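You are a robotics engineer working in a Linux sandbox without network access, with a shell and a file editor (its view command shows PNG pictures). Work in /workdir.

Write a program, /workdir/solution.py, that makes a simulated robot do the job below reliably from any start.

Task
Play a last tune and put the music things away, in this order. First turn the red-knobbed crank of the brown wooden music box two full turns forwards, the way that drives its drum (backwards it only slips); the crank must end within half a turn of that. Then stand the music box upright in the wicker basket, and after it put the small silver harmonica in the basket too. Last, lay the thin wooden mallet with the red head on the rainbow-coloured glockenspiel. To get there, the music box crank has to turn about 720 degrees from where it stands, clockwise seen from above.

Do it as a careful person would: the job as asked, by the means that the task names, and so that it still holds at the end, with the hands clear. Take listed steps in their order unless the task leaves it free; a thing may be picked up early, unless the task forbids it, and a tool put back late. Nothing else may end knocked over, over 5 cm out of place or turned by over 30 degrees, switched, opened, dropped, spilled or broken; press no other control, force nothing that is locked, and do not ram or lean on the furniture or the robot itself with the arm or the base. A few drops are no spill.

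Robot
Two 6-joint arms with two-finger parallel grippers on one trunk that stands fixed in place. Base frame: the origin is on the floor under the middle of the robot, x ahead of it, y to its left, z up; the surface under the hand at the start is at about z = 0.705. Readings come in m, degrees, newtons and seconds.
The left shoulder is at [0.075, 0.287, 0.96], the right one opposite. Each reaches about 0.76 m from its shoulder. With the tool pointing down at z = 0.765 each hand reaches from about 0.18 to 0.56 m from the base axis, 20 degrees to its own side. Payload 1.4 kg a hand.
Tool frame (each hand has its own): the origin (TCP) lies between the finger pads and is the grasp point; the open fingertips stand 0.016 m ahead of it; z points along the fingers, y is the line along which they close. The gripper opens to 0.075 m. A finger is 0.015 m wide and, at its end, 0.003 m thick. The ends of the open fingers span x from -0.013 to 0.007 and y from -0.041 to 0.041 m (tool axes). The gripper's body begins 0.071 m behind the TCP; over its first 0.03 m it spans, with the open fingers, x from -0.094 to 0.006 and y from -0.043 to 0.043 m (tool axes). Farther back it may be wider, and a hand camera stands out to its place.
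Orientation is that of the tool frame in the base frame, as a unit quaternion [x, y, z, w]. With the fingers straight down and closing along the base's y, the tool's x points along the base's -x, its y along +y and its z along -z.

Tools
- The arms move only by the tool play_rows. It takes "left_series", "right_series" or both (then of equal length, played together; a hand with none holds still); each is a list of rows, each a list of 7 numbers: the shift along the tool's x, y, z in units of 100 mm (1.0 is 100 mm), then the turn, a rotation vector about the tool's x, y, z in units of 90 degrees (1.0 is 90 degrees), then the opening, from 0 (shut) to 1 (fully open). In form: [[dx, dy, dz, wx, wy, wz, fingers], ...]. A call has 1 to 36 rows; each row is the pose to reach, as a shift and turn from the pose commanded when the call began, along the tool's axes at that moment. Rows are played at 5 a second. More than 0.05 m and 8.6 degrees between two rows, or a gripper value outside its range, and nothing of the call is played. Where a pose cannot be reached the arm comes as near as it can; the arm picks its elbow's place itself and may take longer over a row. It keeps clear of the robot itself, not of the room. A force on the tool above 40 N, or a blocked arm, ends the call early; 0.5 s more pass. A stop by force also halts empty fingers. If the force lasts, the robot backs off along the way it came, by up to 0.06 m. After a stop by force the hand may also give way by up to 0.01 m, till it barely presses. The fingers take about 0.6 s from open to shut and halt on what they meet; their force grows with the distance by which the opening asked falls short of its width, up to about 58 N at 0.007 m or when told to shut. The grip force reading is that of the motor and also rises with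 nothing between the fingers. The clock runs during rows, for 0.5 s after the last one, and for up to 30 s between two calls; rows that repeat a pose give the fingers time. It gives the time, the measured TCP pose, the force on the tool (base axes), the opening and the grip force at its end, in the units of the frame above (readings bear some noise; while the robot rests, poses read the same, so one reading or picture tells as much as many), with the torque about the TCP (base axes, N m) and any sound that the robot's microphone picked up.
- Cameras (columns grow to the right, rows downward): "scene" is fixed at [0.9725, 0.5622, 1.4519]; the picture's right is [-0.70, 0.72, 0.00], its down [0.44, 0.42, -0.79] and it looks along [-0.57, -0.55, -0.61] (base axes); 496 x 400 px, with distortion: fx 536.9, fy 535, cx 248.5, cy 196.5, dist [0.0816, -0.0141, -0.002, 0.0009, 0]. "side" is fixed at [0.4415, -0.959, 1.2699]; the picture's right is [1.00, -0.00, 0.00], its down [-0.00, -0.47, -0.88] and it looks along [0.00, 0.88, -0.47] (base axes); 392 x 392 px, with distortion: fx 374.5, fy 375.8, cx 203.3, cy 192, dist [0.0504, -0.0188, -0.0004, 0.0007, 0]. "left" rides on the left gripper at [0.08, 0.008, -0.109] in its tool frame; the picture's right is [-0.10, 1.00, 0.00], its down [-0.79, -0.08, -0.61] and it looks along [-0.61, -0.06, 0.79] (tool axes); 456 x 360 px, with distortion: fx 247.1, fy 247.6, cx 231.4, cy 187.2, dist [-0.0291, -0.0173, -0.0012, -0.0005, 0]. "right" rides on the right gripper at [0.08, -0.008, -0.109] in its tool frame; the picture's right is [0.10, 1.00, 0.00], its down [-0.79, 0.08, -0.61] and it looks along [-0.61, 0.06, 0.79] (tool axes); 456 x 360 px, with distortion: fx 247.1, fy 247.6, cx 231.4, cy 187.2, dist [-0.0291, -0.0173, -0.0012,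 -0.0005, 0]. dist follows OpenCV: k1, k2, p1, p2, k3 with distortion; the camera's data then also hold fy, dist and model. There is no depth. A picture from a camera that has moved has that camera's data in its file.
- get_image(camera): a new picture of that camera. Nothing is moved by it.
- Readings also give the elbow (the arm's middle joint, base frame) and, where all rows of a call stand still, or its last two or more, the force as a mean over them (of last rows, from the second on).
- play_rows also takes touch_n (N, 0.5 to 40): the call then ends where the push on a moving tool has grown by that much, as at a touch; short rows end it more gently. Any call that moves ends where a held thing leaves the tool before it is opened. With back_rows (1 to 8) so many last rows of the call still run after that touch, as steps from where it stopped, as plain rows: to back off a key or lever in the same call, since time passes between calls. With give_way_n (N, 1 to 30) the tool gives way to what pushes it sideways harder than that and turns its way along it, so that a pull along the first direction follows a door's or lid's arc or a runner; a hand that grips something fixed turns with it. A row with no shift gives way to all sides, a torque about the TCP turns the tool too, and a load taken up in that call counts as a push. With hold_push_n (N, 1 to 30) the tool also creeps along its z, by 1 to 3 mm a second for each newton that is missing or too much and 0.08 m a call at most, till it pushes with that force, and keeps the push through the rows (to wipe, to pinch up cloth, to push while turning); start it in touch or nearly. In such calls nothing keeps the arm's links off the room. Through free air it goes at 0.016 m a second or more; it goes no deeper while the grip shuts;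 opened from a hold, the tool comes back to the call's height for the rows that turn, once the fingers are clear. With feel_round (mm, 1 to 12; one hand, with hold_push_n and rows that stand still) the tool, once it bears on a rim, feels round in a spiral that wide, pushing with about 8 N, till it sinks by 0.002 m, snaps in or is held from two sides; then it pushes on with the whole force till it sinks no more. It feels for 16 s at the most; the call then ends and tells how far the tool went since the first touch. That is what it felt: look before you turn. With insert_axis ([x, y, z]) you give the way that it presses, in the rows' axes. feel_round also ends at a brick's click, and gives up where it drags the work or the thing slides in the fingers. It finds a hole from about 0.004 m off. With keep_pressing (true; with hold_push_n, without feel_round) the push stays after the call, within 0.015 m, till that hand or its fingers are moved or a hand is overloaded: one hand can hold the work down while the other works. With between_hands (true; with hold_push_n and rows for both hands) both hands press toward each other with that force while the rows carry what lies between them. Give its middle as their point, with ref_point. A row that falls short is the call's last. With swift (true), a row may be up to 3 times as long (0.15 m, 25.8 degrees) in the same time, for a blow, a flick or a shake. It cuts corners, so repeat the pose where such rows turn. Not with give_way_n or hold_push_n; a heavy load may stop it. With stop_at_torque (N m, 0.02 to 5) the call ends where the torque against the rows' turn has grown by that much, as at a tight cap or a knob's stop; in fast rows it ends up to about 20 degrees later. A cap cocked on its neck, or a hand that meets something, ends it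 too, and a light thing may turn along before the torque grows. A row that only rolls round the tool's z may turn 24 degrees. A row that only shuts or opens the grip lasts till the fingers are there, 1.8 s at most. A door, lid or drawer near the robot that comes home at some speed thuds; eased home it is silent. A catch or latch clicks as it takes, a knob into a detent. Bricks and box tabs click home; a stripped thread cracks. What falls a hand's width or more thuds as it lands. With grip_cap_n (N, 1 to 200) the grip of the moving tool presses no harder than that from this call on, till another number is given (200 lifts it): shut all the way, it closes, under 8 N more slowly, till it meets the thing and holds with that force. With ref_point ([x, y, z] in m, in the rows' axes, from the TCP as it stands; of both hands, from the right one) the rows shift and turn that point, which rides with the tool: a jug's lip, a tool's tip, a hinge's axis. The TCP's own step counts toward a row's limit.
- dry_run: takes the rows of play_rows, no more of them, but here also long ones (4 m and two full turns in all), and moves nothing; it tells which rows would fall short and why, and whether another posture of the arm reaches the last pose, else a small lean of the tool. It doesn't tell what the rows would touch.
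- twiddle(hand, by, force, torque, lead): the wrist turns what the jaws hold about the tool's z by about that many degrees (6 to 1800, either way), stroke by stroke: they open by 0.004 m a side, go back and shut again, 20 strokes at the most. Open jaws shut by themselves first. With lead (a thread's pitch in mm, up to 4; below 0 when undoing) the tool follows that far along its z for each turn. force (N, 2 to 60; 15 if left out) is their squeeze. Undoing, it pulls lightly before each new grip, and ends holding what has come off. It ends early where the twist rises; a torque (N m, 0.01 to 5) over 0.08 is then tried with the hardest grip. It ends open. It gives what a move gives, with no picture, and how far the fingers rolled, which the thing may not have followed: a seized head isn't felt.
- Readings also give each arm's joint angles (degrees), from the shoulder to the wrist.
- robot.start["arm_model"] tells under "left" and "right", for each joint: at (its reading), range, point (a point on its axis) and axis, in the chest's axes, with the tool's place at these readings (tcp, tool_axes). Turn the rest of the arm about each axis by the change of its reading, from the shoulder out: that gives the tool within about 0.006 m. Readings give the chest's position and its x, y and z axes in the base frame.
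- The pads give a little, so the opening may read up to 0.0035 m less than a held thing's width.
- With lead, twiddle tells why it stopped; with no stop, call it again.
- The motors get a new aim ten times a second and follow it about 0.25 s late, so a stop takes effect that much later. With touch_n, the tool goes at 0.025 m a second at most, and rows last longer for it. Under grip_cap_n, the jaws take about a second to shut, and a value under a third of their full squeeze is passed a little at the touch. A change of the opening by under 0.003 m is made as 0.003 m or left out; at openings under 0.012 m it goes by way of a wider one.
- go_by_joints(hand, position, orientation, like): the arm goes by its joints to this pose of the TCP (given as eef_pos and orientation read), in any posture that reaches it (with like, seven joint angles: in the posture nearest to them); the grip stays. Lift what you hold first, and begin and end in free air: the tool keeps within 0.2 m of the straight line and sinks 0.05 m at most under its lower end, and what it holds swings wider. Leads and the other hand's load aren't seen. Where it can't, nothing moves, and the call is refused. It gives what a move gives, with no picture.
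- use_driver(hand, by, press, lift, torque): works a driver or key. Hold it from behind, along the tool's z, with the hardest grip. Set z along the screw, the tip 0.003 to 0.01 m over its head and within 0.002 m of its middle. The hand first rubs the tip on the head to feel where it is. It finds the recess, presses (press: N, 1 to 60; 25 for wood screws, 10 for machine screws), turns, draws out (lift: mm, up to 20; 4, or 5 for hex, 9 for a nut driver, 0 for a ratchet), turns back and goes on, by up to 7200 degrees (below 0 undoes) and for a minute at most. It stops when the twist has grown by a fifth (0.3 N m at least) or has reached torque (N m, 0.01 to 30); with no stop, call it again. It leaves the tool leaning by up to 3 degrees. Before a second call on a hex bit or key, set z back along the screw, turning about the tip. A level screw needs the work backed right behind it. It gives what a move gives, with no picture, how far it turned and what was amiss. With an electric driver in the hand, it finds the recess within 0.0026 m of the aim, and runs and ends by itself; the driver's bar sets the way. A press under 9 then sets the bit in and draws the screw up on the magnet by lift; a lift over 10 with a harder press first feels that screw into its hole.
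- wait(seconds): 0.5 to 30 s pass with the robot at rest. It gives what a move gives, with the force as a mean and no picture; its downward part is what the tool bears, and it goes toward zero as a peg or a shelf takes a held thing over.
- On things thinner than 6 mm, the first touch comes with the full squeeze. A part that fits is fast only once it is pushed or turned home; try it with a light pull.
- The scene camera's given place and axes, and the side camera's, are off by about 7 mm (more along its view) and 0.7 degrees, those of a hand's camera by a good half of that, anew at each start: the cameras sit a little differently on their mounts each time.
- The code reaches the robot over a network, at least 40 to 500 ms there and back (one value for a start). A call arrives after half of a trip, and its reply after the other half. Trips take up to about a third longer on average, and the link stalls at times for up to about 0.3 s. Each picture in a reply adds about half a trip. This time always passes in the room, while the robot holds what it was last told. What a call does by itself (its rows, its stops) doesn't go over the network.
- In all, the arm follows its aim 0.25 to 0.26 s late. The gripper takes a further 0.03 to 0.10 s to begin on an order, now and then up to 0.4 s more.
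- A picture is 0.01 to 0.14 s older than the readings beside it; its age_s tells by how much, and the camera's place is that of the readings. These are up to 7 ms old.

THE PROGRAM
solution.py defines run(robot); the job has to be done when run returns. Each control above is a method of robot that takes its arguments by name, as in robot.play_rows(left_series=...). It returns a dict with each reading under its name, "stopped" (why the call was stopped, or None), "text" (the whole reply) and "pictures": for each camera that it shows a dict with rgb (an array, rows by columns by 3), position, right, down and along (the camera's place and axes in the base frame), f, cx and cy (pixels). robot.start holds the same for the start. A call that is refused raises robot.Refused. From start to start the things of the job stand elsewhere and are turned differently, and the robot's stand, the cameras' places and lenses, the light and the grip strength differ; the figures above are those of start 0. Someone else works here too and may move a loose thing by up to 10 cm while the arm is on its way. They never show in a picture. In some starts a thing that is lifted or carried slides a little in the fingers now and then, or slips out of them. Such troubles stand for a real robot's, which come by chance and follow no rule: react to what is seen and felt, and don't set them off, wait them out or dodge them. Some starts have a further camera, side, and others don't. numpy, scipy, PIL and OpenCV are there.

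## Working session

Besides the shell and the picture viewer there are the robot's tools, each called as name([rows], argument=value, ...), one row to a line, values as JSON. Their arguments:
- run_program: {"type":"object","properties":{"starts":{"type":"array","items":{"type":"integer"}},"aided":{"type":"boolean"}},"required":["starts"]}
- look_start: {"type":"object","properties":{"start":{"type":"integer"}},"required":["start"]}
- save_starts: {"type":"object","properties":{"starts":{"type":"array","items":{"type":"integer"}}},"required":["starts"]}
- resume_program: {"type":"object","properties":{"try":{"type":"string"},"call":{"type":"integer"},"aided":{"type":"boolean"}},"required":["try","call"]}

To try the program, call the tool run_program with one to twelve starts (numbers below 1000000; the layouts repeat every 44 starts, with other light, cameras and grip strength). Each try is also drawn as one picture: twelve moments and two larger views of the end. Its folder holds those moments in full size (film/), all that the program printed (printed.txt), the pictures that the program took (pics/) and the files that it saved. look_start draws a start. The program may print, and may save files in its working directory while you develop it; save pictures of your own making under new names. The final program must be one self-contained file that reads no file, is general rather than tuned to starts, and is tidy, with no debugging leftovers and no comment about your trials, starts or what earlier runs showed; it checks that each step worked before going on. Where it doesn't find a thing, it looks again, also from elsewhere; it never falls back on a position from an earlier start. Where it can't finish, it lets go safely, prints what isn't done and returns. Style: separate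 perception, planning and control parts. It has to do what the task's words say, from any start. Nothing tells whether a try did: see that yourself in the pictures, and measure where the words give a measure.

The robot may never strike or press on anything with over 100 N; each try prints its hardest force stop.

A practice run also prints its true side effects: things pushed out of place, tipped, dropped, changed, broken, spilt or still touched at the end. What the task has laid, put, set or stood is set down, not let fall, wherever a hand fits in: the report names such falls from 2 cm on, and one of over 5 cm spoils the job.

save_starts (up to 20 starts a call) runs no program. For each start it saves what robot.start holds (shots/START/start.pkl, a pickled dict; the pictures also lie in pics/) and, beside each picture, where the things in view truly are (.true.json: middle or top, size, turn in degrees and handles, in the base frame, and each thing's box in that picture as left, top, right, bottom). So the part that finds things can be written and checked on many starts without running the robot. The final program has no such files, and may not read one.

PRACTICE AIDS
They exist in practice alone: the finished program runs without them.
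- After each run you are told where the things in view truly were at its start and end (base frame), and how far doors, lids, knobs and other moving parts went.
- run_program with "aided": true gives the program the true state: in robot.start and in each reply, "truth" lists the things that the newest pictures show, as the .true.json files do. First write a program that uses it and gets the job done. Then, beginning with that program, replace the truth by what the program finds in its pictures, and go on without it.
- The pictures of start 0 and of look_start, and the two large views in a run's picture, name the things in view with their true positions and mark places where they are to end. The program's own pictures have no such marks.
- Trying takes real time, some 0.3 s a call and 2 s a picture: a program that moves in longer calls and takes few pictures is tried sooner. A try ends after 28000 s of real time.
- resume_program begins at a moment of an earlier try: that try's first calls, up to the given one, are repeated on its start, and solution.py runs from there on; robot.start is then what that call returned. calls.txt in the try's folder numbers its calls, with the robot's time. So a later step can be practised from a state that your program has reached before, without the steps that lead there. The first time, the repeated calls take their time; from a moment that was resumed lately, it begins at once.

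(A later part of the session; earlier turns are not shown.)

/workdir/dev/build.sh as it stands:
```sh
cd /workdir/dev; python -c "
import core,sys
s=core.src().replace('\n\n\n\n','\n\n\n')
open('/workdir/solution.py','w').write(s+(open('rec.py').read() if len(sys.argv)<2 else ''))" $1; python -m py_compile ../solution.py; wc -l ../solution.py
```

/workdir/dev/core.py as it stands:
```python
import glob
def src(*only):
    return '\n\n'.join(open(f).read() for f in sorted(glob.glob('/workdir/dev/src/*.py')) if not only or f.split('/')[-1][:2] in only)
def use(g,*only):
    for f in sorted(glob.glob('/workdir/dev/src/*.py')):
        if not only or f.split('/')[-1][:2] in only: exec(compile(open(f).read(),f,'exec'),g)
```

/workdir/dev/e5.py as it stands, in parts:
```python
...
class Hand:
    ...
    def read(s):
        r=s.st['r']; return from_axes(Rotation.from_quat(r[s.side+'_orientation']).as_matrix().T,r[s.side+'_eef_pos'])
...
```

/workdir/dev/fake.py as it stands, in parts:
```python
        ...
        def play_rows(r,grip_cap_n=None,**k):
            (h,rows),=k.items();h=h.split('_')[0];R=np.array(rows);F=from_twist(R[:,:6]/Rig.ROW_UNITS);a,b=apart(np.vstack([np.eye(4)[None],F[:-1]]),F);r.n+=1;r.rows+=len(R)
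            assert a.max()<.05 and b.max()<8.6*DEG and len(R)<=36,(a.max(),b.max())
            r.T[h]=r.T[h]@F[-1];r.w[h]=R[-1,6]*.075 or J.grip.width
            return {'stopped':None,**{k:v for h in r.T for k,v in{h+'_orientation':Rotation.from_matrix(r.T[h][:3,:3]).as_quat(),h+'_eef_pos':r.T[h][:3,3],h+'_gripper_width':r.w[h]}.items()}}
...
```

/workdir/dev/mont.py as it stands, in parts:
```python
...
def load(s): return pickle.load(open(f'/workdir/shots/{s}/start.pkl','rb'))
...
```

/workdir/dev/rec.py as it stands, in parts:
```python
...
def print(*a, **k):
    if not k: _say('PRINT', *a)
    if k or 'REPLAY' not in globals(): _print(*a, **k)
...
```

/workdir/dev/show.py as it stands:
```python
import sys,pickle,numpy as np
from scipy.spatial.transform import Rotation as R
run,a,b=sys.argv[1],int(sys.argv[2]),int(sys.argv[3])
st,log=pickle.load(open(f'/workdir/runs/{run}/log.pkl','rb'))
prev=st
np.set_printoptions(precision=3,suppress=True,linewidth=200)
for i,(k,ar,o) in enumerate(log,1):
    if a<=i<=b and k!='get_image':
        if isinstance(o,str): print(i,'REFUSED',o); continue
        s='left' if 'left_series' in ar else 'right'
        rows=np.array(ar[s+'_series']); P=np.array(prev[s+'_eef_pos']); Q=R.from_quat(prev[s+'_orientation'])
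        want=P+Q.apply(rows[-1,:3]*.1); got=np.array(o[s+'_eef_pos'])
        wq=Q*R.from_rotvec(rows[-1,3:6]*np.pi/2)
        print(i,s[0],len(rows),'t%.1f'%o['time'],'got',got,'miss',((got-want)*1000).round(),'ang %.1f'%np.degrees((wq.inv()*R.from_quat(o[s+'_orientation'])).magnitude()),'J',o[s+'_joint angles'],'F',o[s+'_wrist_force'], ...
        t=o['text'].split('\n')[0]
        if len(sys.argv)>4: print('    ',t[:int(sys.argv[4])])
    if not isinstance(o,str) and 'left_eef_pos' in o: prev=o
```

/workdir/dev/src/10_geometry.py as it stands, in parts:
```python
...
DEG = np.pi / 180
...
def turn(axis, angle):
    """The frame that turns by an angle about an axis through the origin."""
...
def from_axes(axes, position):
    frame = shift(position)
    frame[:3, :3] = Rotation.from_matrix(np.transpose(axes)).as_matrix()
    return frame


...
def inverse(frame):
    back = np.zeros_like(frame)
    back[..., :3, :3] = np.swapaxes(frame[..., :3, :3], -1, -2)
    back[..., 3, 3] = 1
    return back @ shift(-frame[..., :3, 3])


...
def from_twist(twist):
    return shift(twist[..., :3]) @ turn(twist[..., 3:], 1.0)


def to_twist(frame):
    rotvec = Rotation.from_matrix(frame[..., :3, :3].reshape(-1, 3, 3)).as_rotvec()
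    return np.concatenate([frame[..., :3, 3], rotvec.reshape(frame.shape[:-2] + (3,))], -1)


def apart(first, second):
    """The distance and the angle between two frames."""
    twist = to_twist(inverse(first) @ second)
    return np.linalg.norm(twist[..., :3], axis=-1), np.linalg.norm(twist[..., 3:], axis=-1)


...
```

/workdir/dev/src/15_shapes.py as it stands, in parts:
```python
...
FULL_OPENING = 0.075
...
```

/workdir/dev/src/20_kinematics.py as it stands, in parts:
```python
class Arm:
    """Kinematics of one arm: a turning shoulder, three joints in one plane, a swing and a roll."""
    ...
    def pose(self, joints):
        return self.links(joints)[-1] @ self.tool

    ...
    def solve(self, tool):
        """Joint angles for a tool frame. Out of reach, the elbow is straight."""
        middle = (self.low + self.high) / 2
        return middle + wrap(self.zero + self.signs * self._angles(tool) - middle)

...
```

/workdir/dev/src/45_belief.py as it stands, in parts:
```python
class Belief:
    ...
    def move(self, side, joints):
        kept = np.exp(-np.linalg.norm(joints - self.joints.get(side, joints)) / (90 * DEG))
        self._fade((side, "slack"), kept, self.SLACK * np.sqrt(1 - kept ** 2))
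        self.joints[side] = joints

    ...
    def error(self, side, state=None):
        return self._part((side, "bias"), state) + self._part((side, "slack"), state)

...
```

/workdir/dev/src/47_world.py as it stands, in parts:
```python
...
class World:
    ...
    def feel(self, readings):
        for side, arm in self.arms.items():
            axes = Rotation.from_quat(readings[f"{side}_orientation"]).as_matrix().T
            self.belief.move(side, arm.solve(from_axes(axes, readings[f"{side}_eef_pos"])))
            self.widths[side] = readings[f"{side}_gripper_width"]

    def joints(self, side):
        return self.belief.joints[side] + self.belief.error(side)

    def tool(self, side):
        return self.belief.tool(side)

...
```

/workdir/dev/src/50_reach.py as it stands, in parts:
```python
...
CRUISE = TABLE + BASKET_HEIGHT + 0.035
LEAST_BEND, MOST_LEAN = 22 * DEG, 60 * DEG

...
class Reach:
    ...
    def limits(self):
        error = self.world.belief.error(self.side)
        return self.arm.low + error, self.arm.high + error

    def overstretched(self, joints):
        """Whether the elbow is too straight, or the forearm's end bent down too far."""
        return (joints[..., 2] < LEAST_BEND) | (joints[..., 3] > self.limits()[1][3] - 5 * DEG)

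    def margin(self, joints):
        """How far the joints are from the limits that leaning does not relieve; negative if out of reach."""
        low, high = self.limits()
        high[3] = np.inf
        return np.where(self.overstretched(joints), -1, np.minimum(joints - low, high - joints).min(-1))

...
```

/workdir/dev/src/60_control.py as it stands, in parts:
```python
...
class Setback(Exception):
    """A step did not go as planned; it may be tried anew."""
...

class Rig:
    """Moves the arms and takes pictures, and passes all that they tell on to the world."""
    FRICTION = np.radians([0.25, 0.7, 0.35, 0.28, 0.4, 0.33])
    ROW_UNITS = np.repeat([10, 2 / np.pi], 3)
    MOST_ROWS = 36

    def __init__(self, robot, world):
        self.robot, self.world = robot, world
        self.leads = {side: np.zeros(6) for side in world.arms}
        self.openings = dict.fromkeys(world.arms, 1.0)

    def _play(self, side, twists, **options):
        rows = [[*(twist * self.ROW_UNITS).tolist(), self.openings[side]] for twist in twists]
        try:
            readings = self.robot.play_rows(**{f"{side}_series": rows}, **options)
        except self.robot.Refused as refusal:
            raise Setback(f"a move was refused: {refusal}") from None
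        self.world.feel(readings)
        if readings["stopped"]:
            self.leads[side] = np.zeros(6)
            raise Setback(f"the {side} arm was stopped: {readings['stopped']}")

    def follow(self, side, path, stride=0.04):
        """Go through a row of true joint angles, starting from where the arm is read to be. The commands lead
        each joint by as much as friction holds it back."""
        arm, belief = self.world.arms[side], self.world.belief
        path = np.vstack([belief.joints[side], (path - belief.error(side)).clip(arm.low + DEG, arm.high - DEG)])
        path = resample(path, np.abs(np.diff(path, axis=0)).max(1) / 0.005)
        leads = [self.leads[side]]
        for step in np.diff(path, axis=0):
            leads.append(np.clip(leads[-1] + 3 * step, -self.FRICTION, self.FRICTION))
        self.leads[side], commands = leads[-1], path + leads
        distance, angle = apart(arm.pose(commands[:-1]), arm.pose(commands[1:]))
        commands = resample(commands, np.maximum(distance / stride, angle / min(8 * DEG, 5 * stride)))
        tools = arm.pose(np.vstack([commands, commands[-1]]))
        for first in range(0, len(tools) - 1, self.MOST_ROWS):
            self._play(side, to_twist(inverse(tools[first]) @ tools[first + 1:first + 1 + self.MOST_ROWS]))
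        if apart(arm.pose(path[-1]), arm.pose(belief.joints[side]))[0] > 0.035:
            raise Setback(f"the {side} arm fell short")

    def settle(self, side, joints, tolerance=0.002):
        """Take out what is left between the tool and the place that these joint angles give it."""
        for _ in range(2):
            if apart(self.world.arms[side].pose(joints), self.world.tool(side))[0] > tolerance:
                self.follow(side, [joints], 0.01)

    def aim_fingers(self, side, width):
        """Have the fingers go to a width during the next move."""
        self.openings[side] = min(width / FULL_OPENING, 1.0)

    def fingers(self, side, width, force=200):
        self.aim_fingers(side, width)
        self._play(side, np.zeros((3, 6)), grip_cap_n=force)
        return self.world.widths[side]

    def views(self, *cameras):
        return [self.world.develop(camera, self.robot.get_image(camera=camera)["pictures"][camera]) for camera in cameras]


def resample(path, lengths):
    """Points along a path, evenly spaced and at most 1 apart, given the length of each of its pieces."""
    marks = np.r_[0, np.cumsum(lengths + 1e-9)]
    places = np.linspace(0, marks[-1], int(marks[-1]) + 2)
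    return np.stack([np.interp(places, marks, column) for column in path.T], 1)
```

```bash
cd /workdir; cat > dev/cmd.py <<'E'
import sys,pickle,numpy as np,core
core.use(globals())
np.set_printoptions(precision=1,suppress=True,linewidth=200)
run,a,b=sys.argv[1],int(sys.argv[2]),int(sys.argv[3])
st,log=pickle.load(open(f'/workdir/runs/{run}/log.pkl','rb'))
arms={s:Arm(m,st['chest position']) for s,m in st['arm_model'].items()}
def meas(o,s): return from_axes(Rotation.from_quat(o[s+'_orientation']).as_matrix().T,o[s+'_eef_pos'])
C={s:meas(st,s) for s in arms}
for i,(k,ar,o) in enumerate(log,1):
    if k!='play_rows' or isinstance(o,str): continue
    s='left' if 'left_series' in ar else 'right'
    r=np.array(ar[s+'_series'])[-1]
    C[s]=C[s]@from_twist(r[:6]/np.repeat([10,2/np.pi],3))
    M=meas(o,s)
    if o['stopped']: C[s]=M
    if a<=i<=b:
        J=np.delete(o[s+'_joint angles'],2)
        print(i,s[0],'cmd-meas',(C[s]-M)[:3,3]*1000,'%.1f'%(apart(C[s],M)[1]/DEG),'dq',(arms[s].solve(C[s])-arms[s].solve(M))/DEG,'J',J,'ik-J',arms[s].solve(M)/DEG-J,'REACH' if 'out of reach' in o['text'] else '')
E
cd dev; mv cmd.py cmdt.py; python cmdt.py 010_start28 40 125
```

```text
42 r cmd-meas [ 0.8 -0.7 -0.2] 0.2 dq [-0.1  0.2 -0.2  0.1  0.1 -0.3] J [ 24.6  23.5 116.   40.7  88.    5.6] ik-J [ 0.1 -0.   0.1  0.   0.   0.1] 
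43 r cmd-meas [ 1.5 -0.6  3.9] 0.8 dq [-0.1 -0.7 -0.1  0.1  0.  -0.4] J [ 24.6  15.8 108.   55.9  88.    5.7] ik-J [ 0.   0.   0.  -0.1  0.1  0.1] 
48 r cmd-meas [ 2.6 -1.8  3.5] 0.7 dq [ 0.2  0.2 -1.1  0.3 -0.3 -0.1] J [-62.8  14.8  84.2  81.9  87.9  -0.4] ik-J [ 0.  0. -0.  0. -0.  0.] 
49 l cmd-meas [-2.8 -4.4  5.7] 0.3 dq [ 0.5  1.2 -3.6  2.2 -0.1  0.3] J [ 57.9  60.5  37.1  75.1  80.7 -90.4] ik-J [ 0.1 -0.1  0.2 -0.1  0.   0.1] 
51 l cmd-meas [-2.4  1.4 -6.9] 0.7 dq [ 0.1 -3.2  8.  -4.2 -0.2 -0.1] J [ 59.3  75.9  15.   82.3  80.2 -90.3] ik-J [ 0.   0.6 -1.2  0.7 -0.   0. ] 
53 l cmd-meas [-0.5  2.7 -8.5] 0.8 dq [-0.2  0.8  0.3 -0.3 -0.2 -0. ] J [ 58.9  74.6  30.3  70.6  79.7 -90.9] ik-J [ 0.  -0.3  0.6 -0.3  0.  -0.1] 
55 l cmd-meas [ -5.    6.2 -19.3] 2.3 dq [ 0.1  2.   0.2  0.  -0.1  0.4] J [ 59.1  75.8  27.9  72.1  79.8 -90.4] ik-J [ 0.  -0.1  0.4 -0.3 -0.1 -0. ] 
56 l cmd-meas [ -4.6   4.6 -19.8] 1.8 dq [ 0.1  1.4  1.5 -1.1 -0.2  0. ] J [ 59.1  76.1  27.2  72.8  79.8 -90.1] ik-J [-0.   0.1 -0.2  0.1 -0.   0.1] 
57 l cmd-meas [ 4.8 -6.3 26.5] 4.3 dq [ 0.2 -2.2 -0.9 -1.   1.   0.1] J [ 59.4  56.5  33.9  78.2  79.9 -90. ] ik-J [ 0.   0.  -0.   0.1 -0.1  0. ] 
58 l cmd-meas [ 3.4 -4.7 22.8] 3.6 dq [ 0.2 -1.4 -1.9 -0.2  0.8  0.1] J [ 59.5  54.7  31.1  80.7  80.1 -89.9] ik-J [ 0.  -0.  -0.1 -0.   0.1 -0. ] 
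59 l cmd-meas [ 1.7 -2.5  3.7] 1.1 dq [-0.  -0.2 -0.4  0.  -0.9  0.4] J [-3.4 46.4 46.  79.2 94.2 48. ] ik-J [ 0.1  0.1 -0.   0.1  0.1 -0. ] 
63 l cmd-meas [ 0.9 -3.3 16.5] 2.7 dq [ 0.2 -2.7  1.  -0.8 -0.6  0.4] J [-2.8 46.1 48.6 79.7 97.3 48.7] ik-J [ 0.   0.  -0.1  0.1  0.1  0.1] 
64 l cmd-meas [ 2.4 -4.6  3.3] 0.9 dq [ 0.4 -0.4  0.  -0.3 -0.5  0.3] J [-2.3 47.1 74.  51.4 97.5 49.1] ik-J [ 0.   0.  -0.   0.   0.   0.1] 
68 l cmd-meas [ 1.  -2.  -6.5] 1.0 dq [-0.1  0.6  0.5 -1.4 -1.  -0.2] J [-2.7 50.5 76.3 46.3 96.9 48.2] ik-J [-0.  -0.   0.1 -0.  -0.   0.1] 
69 l cmd-meas [ 1.2 -1.5 -6.9] 1.2 dq [-0.2  0.6  0.6 -1.6 -1.2 -0.3] J [-2.6 50.4 76.3 46.4 97.1 48.3] ik-J [ 0.   0.1 -0.   0.1 -0.   0.1] 
70 l cmd-meas [4.6 0.9 8.8] 1.2 dq [-0.2 -0.3 -1.5  0.6 -0.4 -0.4] J [-2.8 43.2 65.9 63.5 96.2 48.3] ik-J [ 0.  -0.1  0.2 -0.1  0.  -0. ] 
77 l cmd-meas [-3.8 -0.4  1.6] 0.6 dq [ 0.4 -0.6  0.4  0.1 -0.4 -0.1] J [ 47.4  12.6 102.1  64.9  90.    1.3] ik-J [ 0.   0.1 -0.1  0.   0.   0.1] 
81 l cmd-meas [-4.  -0.2 -3.2] 1.1 dq [ 0.6  0.5  0.2  0.2 -0.1 -0.1] J [ 50.6  17.8 106.   55.5  89.2 -33.4] ik-J [ 0.   0.1 -0.  -0.  -0.   0. ] 
83 l cmd-meas [-1.5  1.3 -1.5] 0.8 dq [ 0.3  0.3  0.1  0.1  0.5 -0. ] J [ 50.8  32.8 117.5  29.5  89.7 -33.2] ik-J [-0.   0.  -0.1  0.  -0.   0.2] 
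85 l cmd-meas [-2.   1.5 -3.6] 0.4 dq [ 0.1  0.6  0.2 -0.4  0.1  0.1] J [ 51.   38.6 117.4  23.5  89.8 -32.9] ik-J [ 0.1 -0.   0.1 -0.   0.   0.1] 
87 l cmd-meas [-2.6  1.7 -4.1] 0.6 dq [ 0.1  0.7  0.3 -0.4 -0.2  0.3] J [ 51.   38.9 117.4  23.2  89.7 -32.9] ik-J [ 0.  -0.1  0.1 -0.1 -0.1  0. ] 
88 l cmd-meas [-2.5  1.6 -4. ] 0.5 dq [ 0.1  0.6  0.2 -0.4 -0.2  0.1] J [ 51.   38.9 117.4  23.2  89.7 -32.6] ik-J [ 0.  -0.   0.1 -0.1 -0.1 -0.1] 
89 l cmd-meas [ 3.1 -3.8  5.3] 0.8 dq [-0.1 -0.1 -1.3  0.5 -0.1 -0.1] J [ 51.1  16.9 105.9  56.5  89.5 -32.6] ik-J [ 0.  -0.  -0.  -0.   0.   0.1] 
91 l cmd-meas [31.9 29.8 -3.2] 7.4 dq [-4.3  2.3 -3.7 -3.5  0.2  1.2] J [ 19.1  69.   14.8  87.5  90.5 -25.1] ik-J [-0.  -1.3  2.7 -1.5 -0.   0.1] REACH
92 l cmd-meas [30.4 33.7 -0.8] 7.5 dq [-4.4  1.  -1.2 -5.  -0.1  1.1] J [ 15.   61.6  28.1  76.4  89.9 -23.9] ik-J [ 0.   0.  -0.1 -0.   0.1  0.1] 
96 l cmd-meas [28.  33.6 -9.2] 6.2 dq [-4.2  6.1 -9.7 -0.   0.1  0.7] J [ 14.9  65.7  22.6  78.1  91.2 -24.8] ik-J [ 0.  -0.4  0.8 -0.4 -0.1  0. ] 
97 l cmd-meas [38.3 28.1 -3.7] 7.0 dq [ -4.    7.1 -13.5   2.   -0.1   1.4] J [ 15.2  78.4  26.4  68.8  90.2 -24.6] ik-J [-0.  -0.3  0.8 -0.4 -0.  -0. ] 
101 l cmd-meas [ 39.6  31.1 -16. ] 6.8 dq [ -4.2   9.9 -16.6   3.    0.2   1.4] J [ 14.9  79.8  30.2  63.4  91.2 -24.2] ik-J [ 0.  -0.   0.1 -0.  -0.   0.1] 
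102 l cmd-meas [ 41.4  31.9 -16.4] 7.1 dq [ -4.3  10.  -16.7   2.7   0.3   1.5] J [ 15.1  79.6  30.5  63.7  91.2 -24.2] ik-J [-0.1  0.1 -0.1  0.  -0.1 -0. ] 
103 l cmd-meas [29.9 31.2 -0.1] 6.9 dq [-4.1  5.  -9.4  0.   0.1  1.2] J [ 15.1  62.1  30.7  74.2  91.7 -23.9] ik-J [ 0.  -0.   0.1 -0.   0.1  0. ] 
110 l cmd-meas [-10.9  -1.9 -36.1] 6.8 dq [-4.1 -2.5 11.4 -9.6 -3.9  1.5] J [-60.9  15.6  82.   81.8  89.8   0.2] ik-J [ 0.  -0.1  0.1  0.   0.   0. ] 
111 r cmd-meas [ 0.7  1.  -3. ] 0.6 dq [ 0.3  0.7 -0.2 -0.1  0.2 -0.1] J [  1.6  19.1 105.5  56.4  86.6 -70.9] ik-J [-0.  -0.   0.  -0.  -0.1 -0.1] 
113 r cmd-meas [-3.7 -0.9 -3.2] 0.7 dq [ 0.1  0.4  0.4 -0.3  0.4 -0.1] J [  1.7  34.3 116.3  29.4  88.2 -69.9] ik-J [ 0.1 -0.1  0.1 -0.1  0.1  0. ] 
115 r cmd-meas [-3.8 -0.5 -4.4] 0.5 dq [-0.1  0.6  0.5 -0.6 -0.   0. ] J [  1.2  39.8 117.3  23.1  87.4 -70.9] ik-J [-0.  -0.   0.  -0.  -0.1  0. ] 
117 r cmd-meas [-1.7 -0.1 -4.4] 0.1 dq [-0.   0.6  0.4 -1.  -0.   0. ] J [  1.2  39.8 117.3  23.5  87.3 -70.9] ik-J [-0.1 -0.1  0.1 -0.1  0.   0. ] 
118 r cmd-meas [ 3.  -0.2  4.2] 0.7 dq [-0.  -0.3 -0.6  0.2  0.1  0.2] J [  1.4  17.2 106.1  56.5  87.3 -70.9] ik-J [-0.1  0.  -0.   0.  -0.1  0.1] 
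120 r cmd-meas [ 0.8 -1.5 -3. ] 0.6 dq [-0.3  0.5 -0.3 -0.1 -0.3 -0.8] J [-12.8  45.9  62.5  72.1  88.5 -99.5] ik-J [0.1 0.  0.  0.  0.  0.1] 
124 r cmd-meas [ 0.8  0.3 -2.5] 0.1 dq [ 0.   0.3  0.1 -0.4 -0.1  0. ] J [-11.8  46.1  61.6  72.4  88.5 -99. ] ik-J [ 0.  -0.1  0.1 -0.   0.   0. ] 
125 r cmd-meas [-4.5 -0.2 -5.7] 0.8 dq [-0.1  0.3  0.8 -0.4  0.1  0.3] J [-12.3  53.4  74.4  51.5  88.7 -99. ] ik-J [-0.  -0.   0.1 -0.1 -0.1  0. ] 
```

```bash
cd /workdir; python - <<'E'
p='dev/src/60_control.py'; s=open(p).read()
a=s.index('class Rig:'); b=s.index('    def views(self')
s=s[:a]+'''class Rig:
    """Moves the arms and takes pictures, and passes all that they tell on to the world.

    The soft joints trail their commands. So each command leads by as much as friction holds the joint
    back, and is trimmed by what the tool was found to sag at the end of the move before."""
    FRICTION = np.radians([0.25, 0.7, 0.35, 0.28, 0.4, 0.33])
    MOST_TRIM = np.repeat([0.018, 3 * DEG], 3)
    ROW_UNITS = np.repeat([10, 2 / np.pi], 3)
    MOST_ROWS = 36

    def __init__(self, robot, world):
        self.robot, self.world = robot, world
        self.aims, self.leads, self.trims = {}, {}, {}
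        self.openings = dict.fromkeys(world.arms, 1.0)
        for side in world.arms:
            self._start_afresh(side)

    def _as_read(self, side):
        return self.world.arms[side].pose(self.world.belief.joints[side])

    def _start_afresh(self, side):
        self.aims[side], self.leads[side], self.trims[side] = self._as_read(side), np.zeros(6), np.zeros(6)

    def _play(self, side, tools, **options):
        twists = to_twist(inverse(self.aims[side]) @ tools)
        rows = [[*(twist * self.ROW_UNITS).tolist(), self.openings[side]] for twist in twists]
        try:
            readings = self.robot.play_rows(**{f"{side}_series": rows}, **options)
        except self.robot.Refused as refusal:
            self._start_afresh(side)
            raise Setback(f"a move was refused: {refusal}") from None
        self.world.feel(readings)
        self.aims[side] = tools[-1]
        if readings["stopped"] or "out of reach" in readings["text"] or apart(tools[-1], self._as_read(side))[0] > 0.05:
            self._start_afresh(side)
            raise Setback(f"the {side} arm was stopped: {readings['stopped'] or 'it fell short'}")

    def follow(self, side, path, stride=0.04):
        """Go through a row of true joint angles, in steps of about this length."""
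        arm, belief = self.world.arms[side], self.world.belief
        path = np.vstack([belief.joints[side], (path - belief.error(side)).clip(arm.low + DEG, arm.high - DEG)])
        path = resample(path, np.abs(np.diff(path, axis=0)).max(1) / 0.005)
        leads = [self.leads[side]]
        for step in np.diff(path, axis=0):
            leads.append(np.clip(leads[-1] + 3 * step, -self.FRICTION, self.FRICTION))
        self.leads[side], commands = leads[-1], path + leads
        distance, angle = apart(arm.pose(commands[:-1]), arm.pose(commands[1:]))
        tools = arm.pose(resample(commands, np.maximum(distance / stride, angle / min(8 * DEG, 5 * stride))))
        tools = displaced(np.vstack([tools, tools[-1:]]), self.trims[side])
        for first in range(0, len(tools), self.MOST_ROWS):
            self._play(side, tools[first:first + self.MOST_ROWS])
        left_over = displacement(self._as_read(side), arm.pose(path[-1]))
        self.trims[side] = np.clip(self.trims[side] + left_over, -self.MOST_TRIM, self.MOST_TRIM)

    def settle(self, side, joints, tolerance=0.002):
        """Take out what is left between the tool and the place that these joint angles give it."""
        for _ in range(2):
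            if apart(self.world.arms[side].pose(joints), self.world.tool(side))[0] > tolerance:
                self.follow(side, [joints], 0.01)

    def aim_fingers(self, side, width):
        """Have the fingers go to a width during the next move."""
        self.openings[side] = min(width / FULL_OPENING, 1.0)

    def fingers(self, side, width, force=200):
        self.aim_fingers(side, width)
        self._play(side, np.array([self.aims[side]] * 3), grip_cap_n=force)
        self.trims[side] = np.zeros(6)
        return self.world.widths[side]

'''+s[b:]
open(p,'w').write(s)
p='dev/src/10_geometry.py'; s=open(p).read()
s=s.replace('''def apart(first, second):''','''def displacement(first, second):
    """The shift and the turn, both in the parent's axes, that take one frame to another."""
    return np.r_[(second - first)[:3, 3], to_twist(second @ inverse(first))[3:]]


def displaced(frames, change):
    moved = turn(change[3:], 1.0) @ frames
    moved[..., :3, 3] = frames[..., :3, 3] + change[:3]
    return moved


def apart(first, second):''')
open(p,'w').write(s)
p='dev/src/50_reach.py'; s=open(p).read()
s=s.replace('''        return (joints[..., 2] < LEAST_BEND) | (joints[..., 3] > self.limits()[1][3] - 5 * DEG)''','''        low, high = self.limits()
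        return (joints[..., 2] < low[2] + LEAST_BEND) | (joints[..., 3] > high[3] - 5 * DEG)''').replace('LEAST_BEND, MOST_LEAN = 22 * DEG','LEAST_BEND, MOST_LEAN = 24 * DEG')
open(p,'w').write(s)
E
cat dev/fake.py; cat dev/par.sh; cat dev/lay.py | head -30
```

```text
# kinematic stand-in to shake out code errors: ideal arm, no pictures (locate is stubbed)
from p1 import *
core.use(globals(),'60','70')
def go(s):
    d=load(s);T=truth(s)
    class Rb:
        start=d
        class Refused(Exception): pass
        def __init__(r): r.T={h:from_axes(Rotation.from_quat(d[h+'_orientation']).as_matrix().T,d[h+'_eef_pos']) for h in('left','right')};r.w={h:.075 for h in r.T};r.n=0;r.rows=0
        def play_rows(r,grip_cap_n=None,**k):
            (h,rows),=k.items();h=h.split('_')[0];R=np.array(rows);F=from_twist(R[:,:6]/Rig.ROW_UNITS);a,b=apart(np.vstack([np.eye(4)[None],F[:-1]]),F);r.n+=1;r.rows+=len(R)
            assert a.max()<.05 and b.max()<8.6*DEG and len(R)<=36,(a.max(),b.max())
            r.T[h]=r.T[h]@F[-1];r.w[h]=R[-1,6]*.075 or J.grip.width
            return {'stopped':None,**{k:v for h in r.T for k,v in{h+'_orientation':Rotation.from_matrix(r.T[h][:3,:3]).as_quat(),h+'_eef_pos':r.T[h][:3,3],h+'_gripper_width':r.w[h]}.items()}}
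    rb=Rb();J=Job(rb);W=J.world;W.belief=Belief(W.arms,W.cameras);W.feel(d);W.seen_bare[:]=1;W.crank=0.
    for n,k in TN.items(): W.belief.anchor(n,tframe(T[k]),lying(.001,1));W.footprints.append(carry(W.frame(n),slab_points(SLABS[n]))[:,:2])
    W.locate=lambda *a,**k:True;J.rig.views=lambda *c:[];W.read_crank=lambda v,m:True
    tc=J.turn_crank;ci=J.close_in;o=[]
    def t(st): tc(st);W.crank=st.cranks[-1]+Winder.LAG;o.append('%s%.0f'%(st.side[0],W.crank/DEG))
    def c(n,w): J.grip=w.grip;ci(n,w);o.append('%s %s%d:%.1f'%(n[:4],w.side[0],gi(n,w.grip),w.cost))
    J.turn_crank=t;J.close_in=c;t0=time.time();J.do();print(s,*o,'calls',rb.n,'rows',rb.rows,'%.0fs'%(time.time()-t0),flush=True)
for s in ([int(a) for a in sys.argv[2:]] or range(44))[int(sys.argv[1])::2]: go(s)
export OMP_NUM_THREADS=1 OPENBLAS_NUM_THREADS=1; f=$1; shift; (timeout 560 python $f 0 "$@" > o0.txt 2>&1 &  timeout 560 python $f 1 "$@" > o1.txt 2>&1; wait); cat o0.txt o1.txt | sort -n -s
from common import *
import core; core.use(globals(),'00','10','15')
ims=[]
for s in range(44):
    T=truth(s);im=np.full((200,290,3),255,np.uint8)
    px=lambda p:np.round(np.c_[145-p[:,1]*220,215-p[:,0]*220]).astype(np.int32)
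    for n,t in T.items():
        if 'size' not in t or 'centre' not in t: continue
        F=level(*t['centre'][:2],0,t.get('yaw',0)*DEG);a,b=t['size'][0]/2,t['size'][1]/2
        col={'music box':(150,70,0),'wicker basket':(200,160,0),'harmonica':(0,0,255),'glockenspiel mallet':(255,0,0),'toy glockenspiel':(0,160,0)}.get(n,(150,150,150))
        cv2.polylines(im,[px(carry(F,[[a,b,0],[-a,b,0],[-a,-b,0],[a,-b,0]]))],True,col,1)
        if n in('music box','glockenspiel mallet'): cv2.circle(im,tuple(px(carry(F,[[a*.7,0,0]]))[0].tolist()),2,col,-1)
    for y in(.3,-.3): cv2.ellipse(im,tuple(px(np.array([[.06,y]]))[0].tolist()),(110,110),0,180,360,(220,220,255))
    cv2.putText(im,str(s),(3,14),0,.5,(0,0,0));ims.append(im)
save('a',mont(ims,7,290,200))
print([ (n,t.get('size')) for n,t in truth(0).items()])
```

```bash
cd /workdir/dev; sed -i "s/return {'stopped':None,/return {'stopped':None,'text':'',/" fake.py; bash build.sh; cat p1.py; bash par.sh fake.py 1 9 15 40
```

```text
1864 ../solution.py
from w1 import *
core.use(globals(),'50','55')
def ideal(s):
    d=load(s);T=truth(s);W=World(d);W.crank=0.
    for c,p in d['pictures'].items(): W.develop(c,p)
    W.belief=Belief(W.arms,W.cameras);W.feel(d)
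    for n,k in TN.items(): W.belief.anchor(n,tframe(T[k]),lying(.001,1));W.footprints.append(carry(W.frame(n),slab_points(SLABS[n]))[:,:2])
    return W
def gi(n,g): return [i for i,k in enumerate(GRIPS[n]) if k is g][0]
def simulate(W,s):
    t0=time.time();R={h:Reach(W,h) for h in W.arms};P=Mover(W,R);th=W.resting();o=['%d wind %.1f'%(s,Winder(R).turn_costs(th[BOX][None],th)[0])];far=np.zeros(3)
    for n in(BOX,HARMONICA,MALLET):
        t=''
        if n!=MALLET:
            w=P.basket_aid([BOX,HARMONICA][n!=BOX:],th,far)
            if w: off=(w.goal-th[BASKET])[:3,3];far+=off;th=with_basket_moved(th,off);t+=' DRAG %s %.0f,%.0f:%.1f'%(w.side[0],*off[:2]*100,w.cost)
        elif np.linalg.norm(far)>BASKET_LEEWAY:
            w=P.drag(th,-far);t+=' BACK %s'%(w and round(w.cost,1));th=with_basket_moved(th,-far)
        for k in range(3):
            w=P.transfer(n,th)
            if w is None: t+=' NONE';break
            t+=' %s%d%s:%.1f'%(w.side[0],gi(n,w.grip),'' if np.allclose(w.approach,w.grip.frame) else '*',w.cost);th[n]=w.goal
            if w.goal[2,3]>.706: break
        o.append(n[:4]+t)
    print(*o,'%.0fs'%(time.time()-t0),sep=' | ',flush=True)
if __name__=='__main__':
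  for s in ([int(a) for a in sys.argv[2:]] or range(44))[int(sys.argv[1])::2]:
    W=ideal(s);W.seen_bare[:]=1;simulate(W,s)
1 musi r3:35.0 l-173 l-347 l-532 l-702 l-720 bask l53:0.6 musi l3:6.1 harm l3:2.2 bask l53:0.8 mall r0:0.4 calls 92 rows 1038 14s
9 r-102 r-287 r-460 r-646 r-720 bask l58:0.3 musi r4:6.3 musi l4:3.4 harm l12:1.7 bask l54:1.4 mall r0:0.0 calls 91 rows 1021 16s
15 r-114 r-299 r-472 r-657 r-720 bask l38:0.0 musi l0:2.2 harm l11:6.6 harm l20:2.6 bask l40:0.0 mall r13:0.3 calls 93 rows 1046 15s
40 r-167 r-341 r-532 r-702 r-720 bask l0:1.8 musi r2:8.5 musi l3:5.6 harm l1:3.7 harm l3:2.4 bask l0:2.7 mall r1:0.2 calls 105 rows 1259 32s
```

run_program(starts=[1,9,15,40], aided=true)

```text
start 1: the program ran to its end; ended at 480 s after 255 calls; force stops 0; side effects: none; picture: runs/011_start1/film.png
truly, at the start (base frame, m): music box crank middle [0.624, 0.038, 0.812], turned to -0.0 degrees (shut 0.0, open 360.0); music box middle [0.635, -0.02, 0.744], turned 90.0 degrees; basket top [0.82, 0.282, 0.713], turned -26.0 degrees; harmonica middle [0.374, 0.313, 0.715], turned 146.0 degrees; wicker basket middle [0.82, 0.282, 0.77], turned -26.0 degrees; glockenspiel mallet middle [0.511, -0.15, 0.713], turned 70.0 degrees; toy glockenspiel middle [0.655, -0.24, 0.718], turned -90.0 degrees; middle birch drawer middle [0.481, -0.278, 0.591], slid to 0.0 (shut 0.0, open 0.304); music box drum middle [0.624, -0.027, 0.769], turned to 0.0 degrees (shut 0.0, open 360.0); green hexagon block middle [0.803, -0.299, 0.724], turned -39.0 degrees; blue cylinder block middle [0.803, -0.193, 0.724], turned -73.0 degrees
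truly, at the end (base frame, m): music box crank middle [0.697, 0.347, 0.82], turned to 732.3 degrees (shut 0.0, open 360.0); music box middle [0.75, 0.324, 0.752], turned 152.0 degrees; basket top [0.796, 0.267, 0.713], turned -29.0 degrees; harmonica middle [0.827, 0.207, 0.723], turned 169.0 degrees; wicker basket middle [0.796, 0.267, 0.77], turned -29.0 degrees; glockenspiel mallet middle [0.658, -0.22, 0.738], turned -91.0 degrees; toy glockenspiel middle [0.655, -0.24, 0.718], turned -90.0 degrees
truly, parts that move: music box crank turns from 0 (shut) to 360 (open) degrees: -0 at the start, -2.8 to 733.1 on the way, 732.3 at the end; middle birch drawer slides from 0 (shut) to 304 (open) mm: 0 at the start, 0 to 0 on the way, 0 at the end; music box drum turns from 0 (shut) to 360 (open) degrees: 0 at the start, 0 to 40.8 on the way, 40.8 at the end; left birch drawer slides from 0 (shut) to 304 (open) mm: 0 at the start, 0 to 0 on the way, 0 at the end; shape sorter lid turns from 0 (shut) to 115 (open) degrees: -0 at the start, -0 to -0 on the way, -0 at the end
Trying again: the fingers did not shut on the music box as they should.
Trying again: the knob is not where it was.
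Trying again: the left arm was stopped: it fell short.
Trying again: the left arm was stopped: it fell short.
Trying again: the left arm was stopped: it fell short.
Trying again: the left arm was stopped: it fell short.
Trying again: the left arm was stopped: it fell short.

start 9: the program ran to its end; ended at 436 s after 228 calls; force stops 0; side effects: none; picture: runs/011_start9/film.png
truly, at the start (base frame, m): music box crank middle [0.45, -0.262, 0.812], turned to -0.0 degrees (shut 0.0, open 360.0); music box middle [0.503, -0.236, 0.744], turned -165.0 degrees; basket top [0.736, 0.156, 0.713], turned -80.0 degrees; harmonica middle [0.396, 0.044, 0.715], turned -95.0 degrees; wicker basket middle [0.736, 0.156, 0.77], turned -80.0 degrees; glockenspiel mallet middle [0.344, -0.24, 0.713], turned 73.0 degrees; toy glockenspiel middle [0.558, -0.46, 0.718], turned 61.0 degrees; music box drum middle [0.513, -0.245, 0.769], turned to 0.0 degrees (shut 0.0, open 360.0)
truly, at the end (base frame, m): music box crank middle [0.671, 0.215, 0.82], turned to 714.8 degrees (shut 0.0, open 360.0); music box middle [0.727, 0.236, 0.752], turned -172.0 degrees; basket top [0.728, 0.16, 0.713], turned -82.0 degrees; harmonica middle [0.757, 0.123, 0.723], turned -112.0 degrees; wicker basket middle [0.728, 0.16, 0.77], turned -82.0 degrees; glockenspiel mallet middle [0.568, -0.445, 0.738], turned -120.0 degrees; toy glockenspiel middle [0.558, -0.46, 0.718], turned 61.0 degrees
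truly, parts that move: music box crank turns from 0 (shut) to 360 (open) degrees: -0 at the start, -0 to 718.2 on the way, 714.8 at the end; music box drum turns from 0 (shut) to 360 (open) degrees: 0 at the start, 0 to 39.9 on the way, 39.9 at the end; middle birch drawer slides from 0 (shut) to 304 (open) mm: 0 at the start, 0 to 0 on the way, 0 at the end; shape sorter lid turns from 0 (shut) to 115 (open) degrees: -0 at the start, -0 to -0 on the way, -0 at the end; left birch drawer slides from 0 (shut) to 304 (open) mm: 0 at the start, 0 to 0 on the way, 0 at the end; right birch drawer slides from 0 (shut) to 304 (open) mm: 0 at the start, 0 to 0 on the way, 0 at the end; small spray bottle trigger turns from 0 (shut) to 20 (open) degrees: -0 at the start, -0 to -0 on the way, -0 at the end; dial turns from 0 (shut) to 355 (open) degrees: 0 at the start, 0 to 0 on the way, 0 at the end

start 15: the program ran to its end; ended at 316 s after 180 calls; force stops 0; side effects: none; picture: runs/011_start15/film.png
truly, at the start (base frame, m): music box crank middle [0.445, 0.067, 0.812], turned to -0.0 degrees (shut 0.0, open 360.0); music box middle [0.462, 0.124, 0.744], turned -117.0 degrees; basket top [0.5, 0.413, 0.713], turned 0.0 degrees; harmonica middle [0.249, 0.382, 0.715], turned -177.0 degrees; wicker basket middle [0.5, 0.413, 0.77], turned 0.0 degrees; glockenspiel mallet middle [0.272, -0.148, 0.713], turned 130.0 degrees; toy glockenspiel middle [0.449, -0.126, 0.718], turned -75.0 degrees; green hexagon block middle [0.608, -0.186, 0.724], turned -39.0 degrees; yellow triangle block middle [0.635, -0.13, 0.724], turned -56.0 degrees; blue cylinder block middle [0.608, -0.08, 0.724], turned -73.0 degrees; music box drum middle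 [0.475, 0.125, 0.769], turned to 0.0 degrees (shut 0.0, open 360.0); red cube block middle [0.63, -0.027, 0.721], turned -90.0 degrees; blue stacking ring middle [0.585, 0.043, 0.714], turned -90.0 degrees; shape sorter lid middle [0.763, -0.102, 0.794], turned to -0.0 degrees (shut 0.0, open 115.0); shape sorter box middle [0.765, -0.102, 0.747], turned -90.0 degrees
truly, at the end (base frame, m): music box crank middle [0.546, 0.452, 0.82], turned to 726.9 degrees (shut 0.0, open 360.0); music box middle [0.487, 0.445, 0.752], turned -1.0 degrees; basket top [0.54, 0.413, 0.713], turned -1.0 degrees; harmonica middle [0.505, 0.358, 0.723], turned 180.0 degrees; wicker basket middle [0.54, 0.413, 0.77], turned -1.0 degrees; glockenspiel mallet middle [0.443, -0.115, 0.739], turned -74.0 degrees; toy glockenspiel middle [0.449, -0.126, 0.718], turned -75.0 degrees; music box drum middle [0.48, 0.456, 0.777], turned to 40.4 degrees (shut 0.0, open 360.0)
truly, parts that move: music box crank turns from 0 (shut) to 360 (open) degrees: -0 at the start, -0 to 726.9 on the way, 726.9 at the end; music box drum turns from 0 (shut) to 360 (open) degrees: 0 at the start, 0 to 40.4 on the way, 40.4 at the end; shape sorter lid turns from 0 (shut) to 115 (open) degrees: -0 at the start, -0 to -0 on the way, -0 at the end; left birch drawer slides from 0 (shut) to 304 (open) mm: 0 at the start, 0 to 0 on the way, 0 at the end; top grey drawer slides from 0 (shut) to 296 (open) mm: 0 at the start, 0 to 0 on the way, 0 at the end; middle birch drawer slides from 0 (shut) to 304 (open) mm: 0 at the start, 0 to 0 on the way, 0 at the end
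Trying again: the music box is not where it was.
Trying again: the knob is not where it was.
Trying again: the left arm was stopped: stopped in row 6 (left hand): the arm was blocked; the commanded pose is now the measured one.

start 40: the program ran to its end; ended at 246 s after 98 calls; force stops 3, the hardest at 40 N; side effects: none; picture: runs/011_start40/film.png
truly, at the start (base frame, m): music box crank middle [0.599, -0.062, 0.812], turned to -0.0 degrees (shut 0.0, open 360.0); music box middle [0.61, -0.12, 0.744], turned 90.0 degrees; basket top [0.796, 0.203, 0.713], turned -176.0 degrees; harmonica middle [0.513, 0.059, 0.715], turned 140.0 degrees; wicker basket middle [0.796, 0.203, 0.77], turned -176.0 degrees; glockenspiel mallet middle [0.408, -0.275, 0.713], turned -167.0 degrees; toy glockenspiel middle [0.63, -0.34, 0.718], turned -90.0 degrees; music box drum middle [0.599, -0.127, 0.769], turned to 0.0 degrees (shut 0.0, open 360.0)
truly, at the end (base frame, m): music box crank middle [0.599, -0.062, 0.812], turned to 719.7 degrees (shut 0.0, open 360.0); music box middle [0.61, -0.121, 0.744], turned 90.0 degrees; basket top [0.781, 0.205, 0.713], turned -176.0 degrees; harmonica middle [0.513, 0.059, 0.715], turned 140.0 degrees; wicker basket middle [0.781, 0.205, 0.77], turned -176.0 degrees; glockenspiel mallet middle [0.408, -0.275, 0.713], turned -167.0 degrees; toy glockenspiel middle [0.63, -0.34, 0.718], turned -90.0 degrees
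truly, parts that move: music box crank turns from 0 (shut) to 360 (open) degrees: -0 at the start, -0 to 719.7 on the way, 719.7 at the end; music box drum turns from 0 (shut) to 360 (open) degrees: 0 at the start, 0 to 40 on the way, 40 at the end; left birch drawer slides from 0 (shut) to 304 (open) mm: 0 at the start, 0 to 0 on the way, 0 at the end; top grey drawer slides from 0 (shut) to 296 (open) mm: 0 at the start, 0 to 0 on the way, 0 at the end
Trying again: the left arm was stopped: it fell short.
Trying again: the left arm was stopped: stopped in row 4 (left hand): the force on the tool passed its limit at 40 N (the readings are from after the stop); the commanded pose is now the measured one.
Trying again: the right arm was stopped: stopped in row 7 (right hand): the force on the tool passed its limit at 40 N (the readings are from after the stop); the commanded pose is now the measured one.
Trying again: the left arm was stopped: it fell short.
Not done: standing the music box in the basket, putting the harmonica in the basket, sliding the basket back to its place, laying the mallet on the glockenspiel (no hand can take the music box to the basket).
Trying again: the left arm was stopped: stopped in row 6 (left hand): the force on the tool passed its limit at 40 N (the readings are from after the stop); the commanded pose is now the measured one.
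```

```bash
cd /workdir; cut -c1-170 runs/011_start40/trace.txt | grep -v "locate \(glock\|malle\|harmo\|music\) ok" | awk '$1>44' | head -90
```

```text
 45 follow r to (0.200 -0.560 1.000 120) lean 0 off [1, 2, 3] F [-1, 3, -2] w 0.0746 
 46 follow l to (0.620 0.232 0.893 -86) lean 13 off [3, -7, 11] F [-13, 1, -2] w 0.0561 
 47 locate baske UNSEEN (0.794 0.208 0.704 4) le 0.25/0.3 +2 true (0.796 0.203 -176) 
 49 locate baske ok (0.794 0.208 0.704 4) le 0.25/0.3 sc 0.94/0.8 si 0.59/1.0 +18 true (0.796 0.203 -176) 
 50 follow l to (0.620 0.232 0.863 -86) lean 11 off [-5, 4, -13] F [14, 0, 0] w 0.0561 
 51 locate baske UNSEEN (0.796 0.208 0.704 4) le 0.73/0.2 true (0.796 0.203 -176) 
 53 locate baske ok (0.796 0.208 0.704 4) le 0.74/0.2 sc 0.92/0.8 si 0.65/0.9 true (0.796 0.203 -176) 
 54 follow l to (0.622 0.231 0.827 -86) lean 9 off [4, -1, 14] F [4, 1, 1] w 0.0561 
 55 locate baske UNSEEN (0.798 0.207 0.704 4) le 0.62/0.2 true (0.796 0.203 -176) 
 57 locate baske ok (0.798 0.207 0.703 3) le 0.62/0.2 sc 0.92/0.8 si 0.65/0.9 true (0.796 0.203 -176) 
 58 follow l to (0.625 0.232 0.828 -87) lean 10 off [-11, 0, -14] F [-31, 1, -3] w 0.0561 
 59 follow l to (0.625 0.232 0.828 -87) lean 10 off [-5, -1, -6] F [-8, 0, -2] w 0.0561 
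 60 fingers left ask 0.0000 got 0.0079 
 61 follow l to (0.594 0.236 0.823 -87) lean 3 off [4, -1, -3] F [8, -1, 0] w 0.0086 
 62 PRINT Trying again: the left arm was stopped: it fell short.
 63 follow l to (0.597 0.234 0.891 -86) lean 8 off [-13, 2, 1] F [10, -1, 2] w 0.0561 
 66 locate baske ok (0.781 0.211 0.703 4) sc 0.91/0.9 si 0.58/1.0 le 0.47/0.2 true (0.781 0.205 -176) 
 66 read_crank True -720 true 719.7 
 66 basket_aid basket left g[40] cost 0.3 (0.748 0.215 0.703 4) 
 67 follow l to (0.608 0.235 0.892 -86) lean 10 off [-1, 0, 5] F [-13, 1, -2] w 0.0561 
 68 locate baske UNSEEN (0.781 0.211 0.703 4) le 0.15/0.3 +2 true (0.781 0.205 -176) 
 70 locate baske ok (0.781 0.211 0.703 4) le 0.17/0.3 sc 0.94/0.8 si 0.58/1.0 +18 true (0.781 0.205 -176) 
 71 follow l to (0.608 0.235 0.862 -86) lean 8 off [5, 0, -1] F [-12, 0, -1] w 0.0561 
 72 locate baske UNSEEN (0.782 0.211 0.703 4) le 0.69/0.2 true (0.781 0.205 -176) 
 74 locate baske ok (0.782 0.211 0.703 4) le 0.71/0.2 sc 0.94/0.8 si 0.57/0.9 true (0.781 0.205 -176) 
 75 PRINT Trying again: the left arm was stopped: stopped in row 4 (left hand): the force on the tool passed its limit at 40 N (the readings are from after the stop); the
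 76 follow l to (0.604 0.236 0.891 -86) lean 9 off [2, 0, 10] F [14, 0, 2] w 0.0561 
 79 locate baske ok (0.781 0.211 0.703 4) sc 0.93/0.8 si 0.58/1.0 le 0.60/0.3 true (0.781 0.205 -176) 
 79 read_crank True -719 true 719.7 
 79 basket_aid None 
 79 transfer music box right g[2] cost 20.8 (0.547 -0.118 0.705 -33) 
 80 follow l to (0.200 0.560 1.000 -120) lean 0 off [-5, 2, -5] F [3, 5, 3] w 0.0750 
 81 follow r to (0.596 -0.091 0.890 -84) lean 42 off [-3, 3, -4] F [-4, -2, 0] w 0.0515 
 82 locate music UNSEEN (0.609 -0.116 0.705 90) ri 0.83/0.2 true (0.610 -0.121 90) 
 85 follow r to (0.597 -0.091 0.816 -87) lean 40 off [0, 0, 5] F [0, 0, 1] w 0.0515 
 87 PRINT Trying again: the right arm was stopped: stopped in row 7 (right hand): the force on the tool passed its limit at 40 N (the readings are from after the stop); t
 88 follow r to (0.594 -0.093 0.890 -84) lean 42 off [-1, -1, -3] F [1, 0, 0] w 0.0515 
 91 locate baske ok (0.782 0.212 0.702 4) sc 0.94/1.0 si 0.60/0.5 ri 0.68/0.7 true (0.781 0.205 -176) 
 91 read_crank True -719 true 719.7 
 91 basket_aid basket left g[40] cost 0.2 (0.749 0.216 0.702 4) 
 92 follow r to (0.200 -0.560 1.000 120) lean 0 off [1, 3, 8] F [3, -3, 1] w 0.0746 
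 93 PRINT Trying again: the left arm was stopped: it fell short.
 96 locate baske ok (0.782 0.212 0.702 4) sc 0.91/0.7 si 0.62/1.0 le 0.78/0.2 true (0.781 0.205 -176) 
 96 read_crank True -719 true 719.7 
 96 transfer None 
 96 PRINT Not done: standing the music box in the basket, putting the harmonica in the basket, sliding the basket back to its place, laying the mallet on the glockenspiel
 97 PRINT Trying again: the left arm was stopped: stopped in row 6 (left hand): the force on the tool passed its limit at 40 N (the readings are from after the stop); the
 98 follow l to (0.200 0.560 1.000 -120) lean 0 off [-5, -2, 18] F [3, 5, 4] w 0.0750 
 98 cpu 47
```

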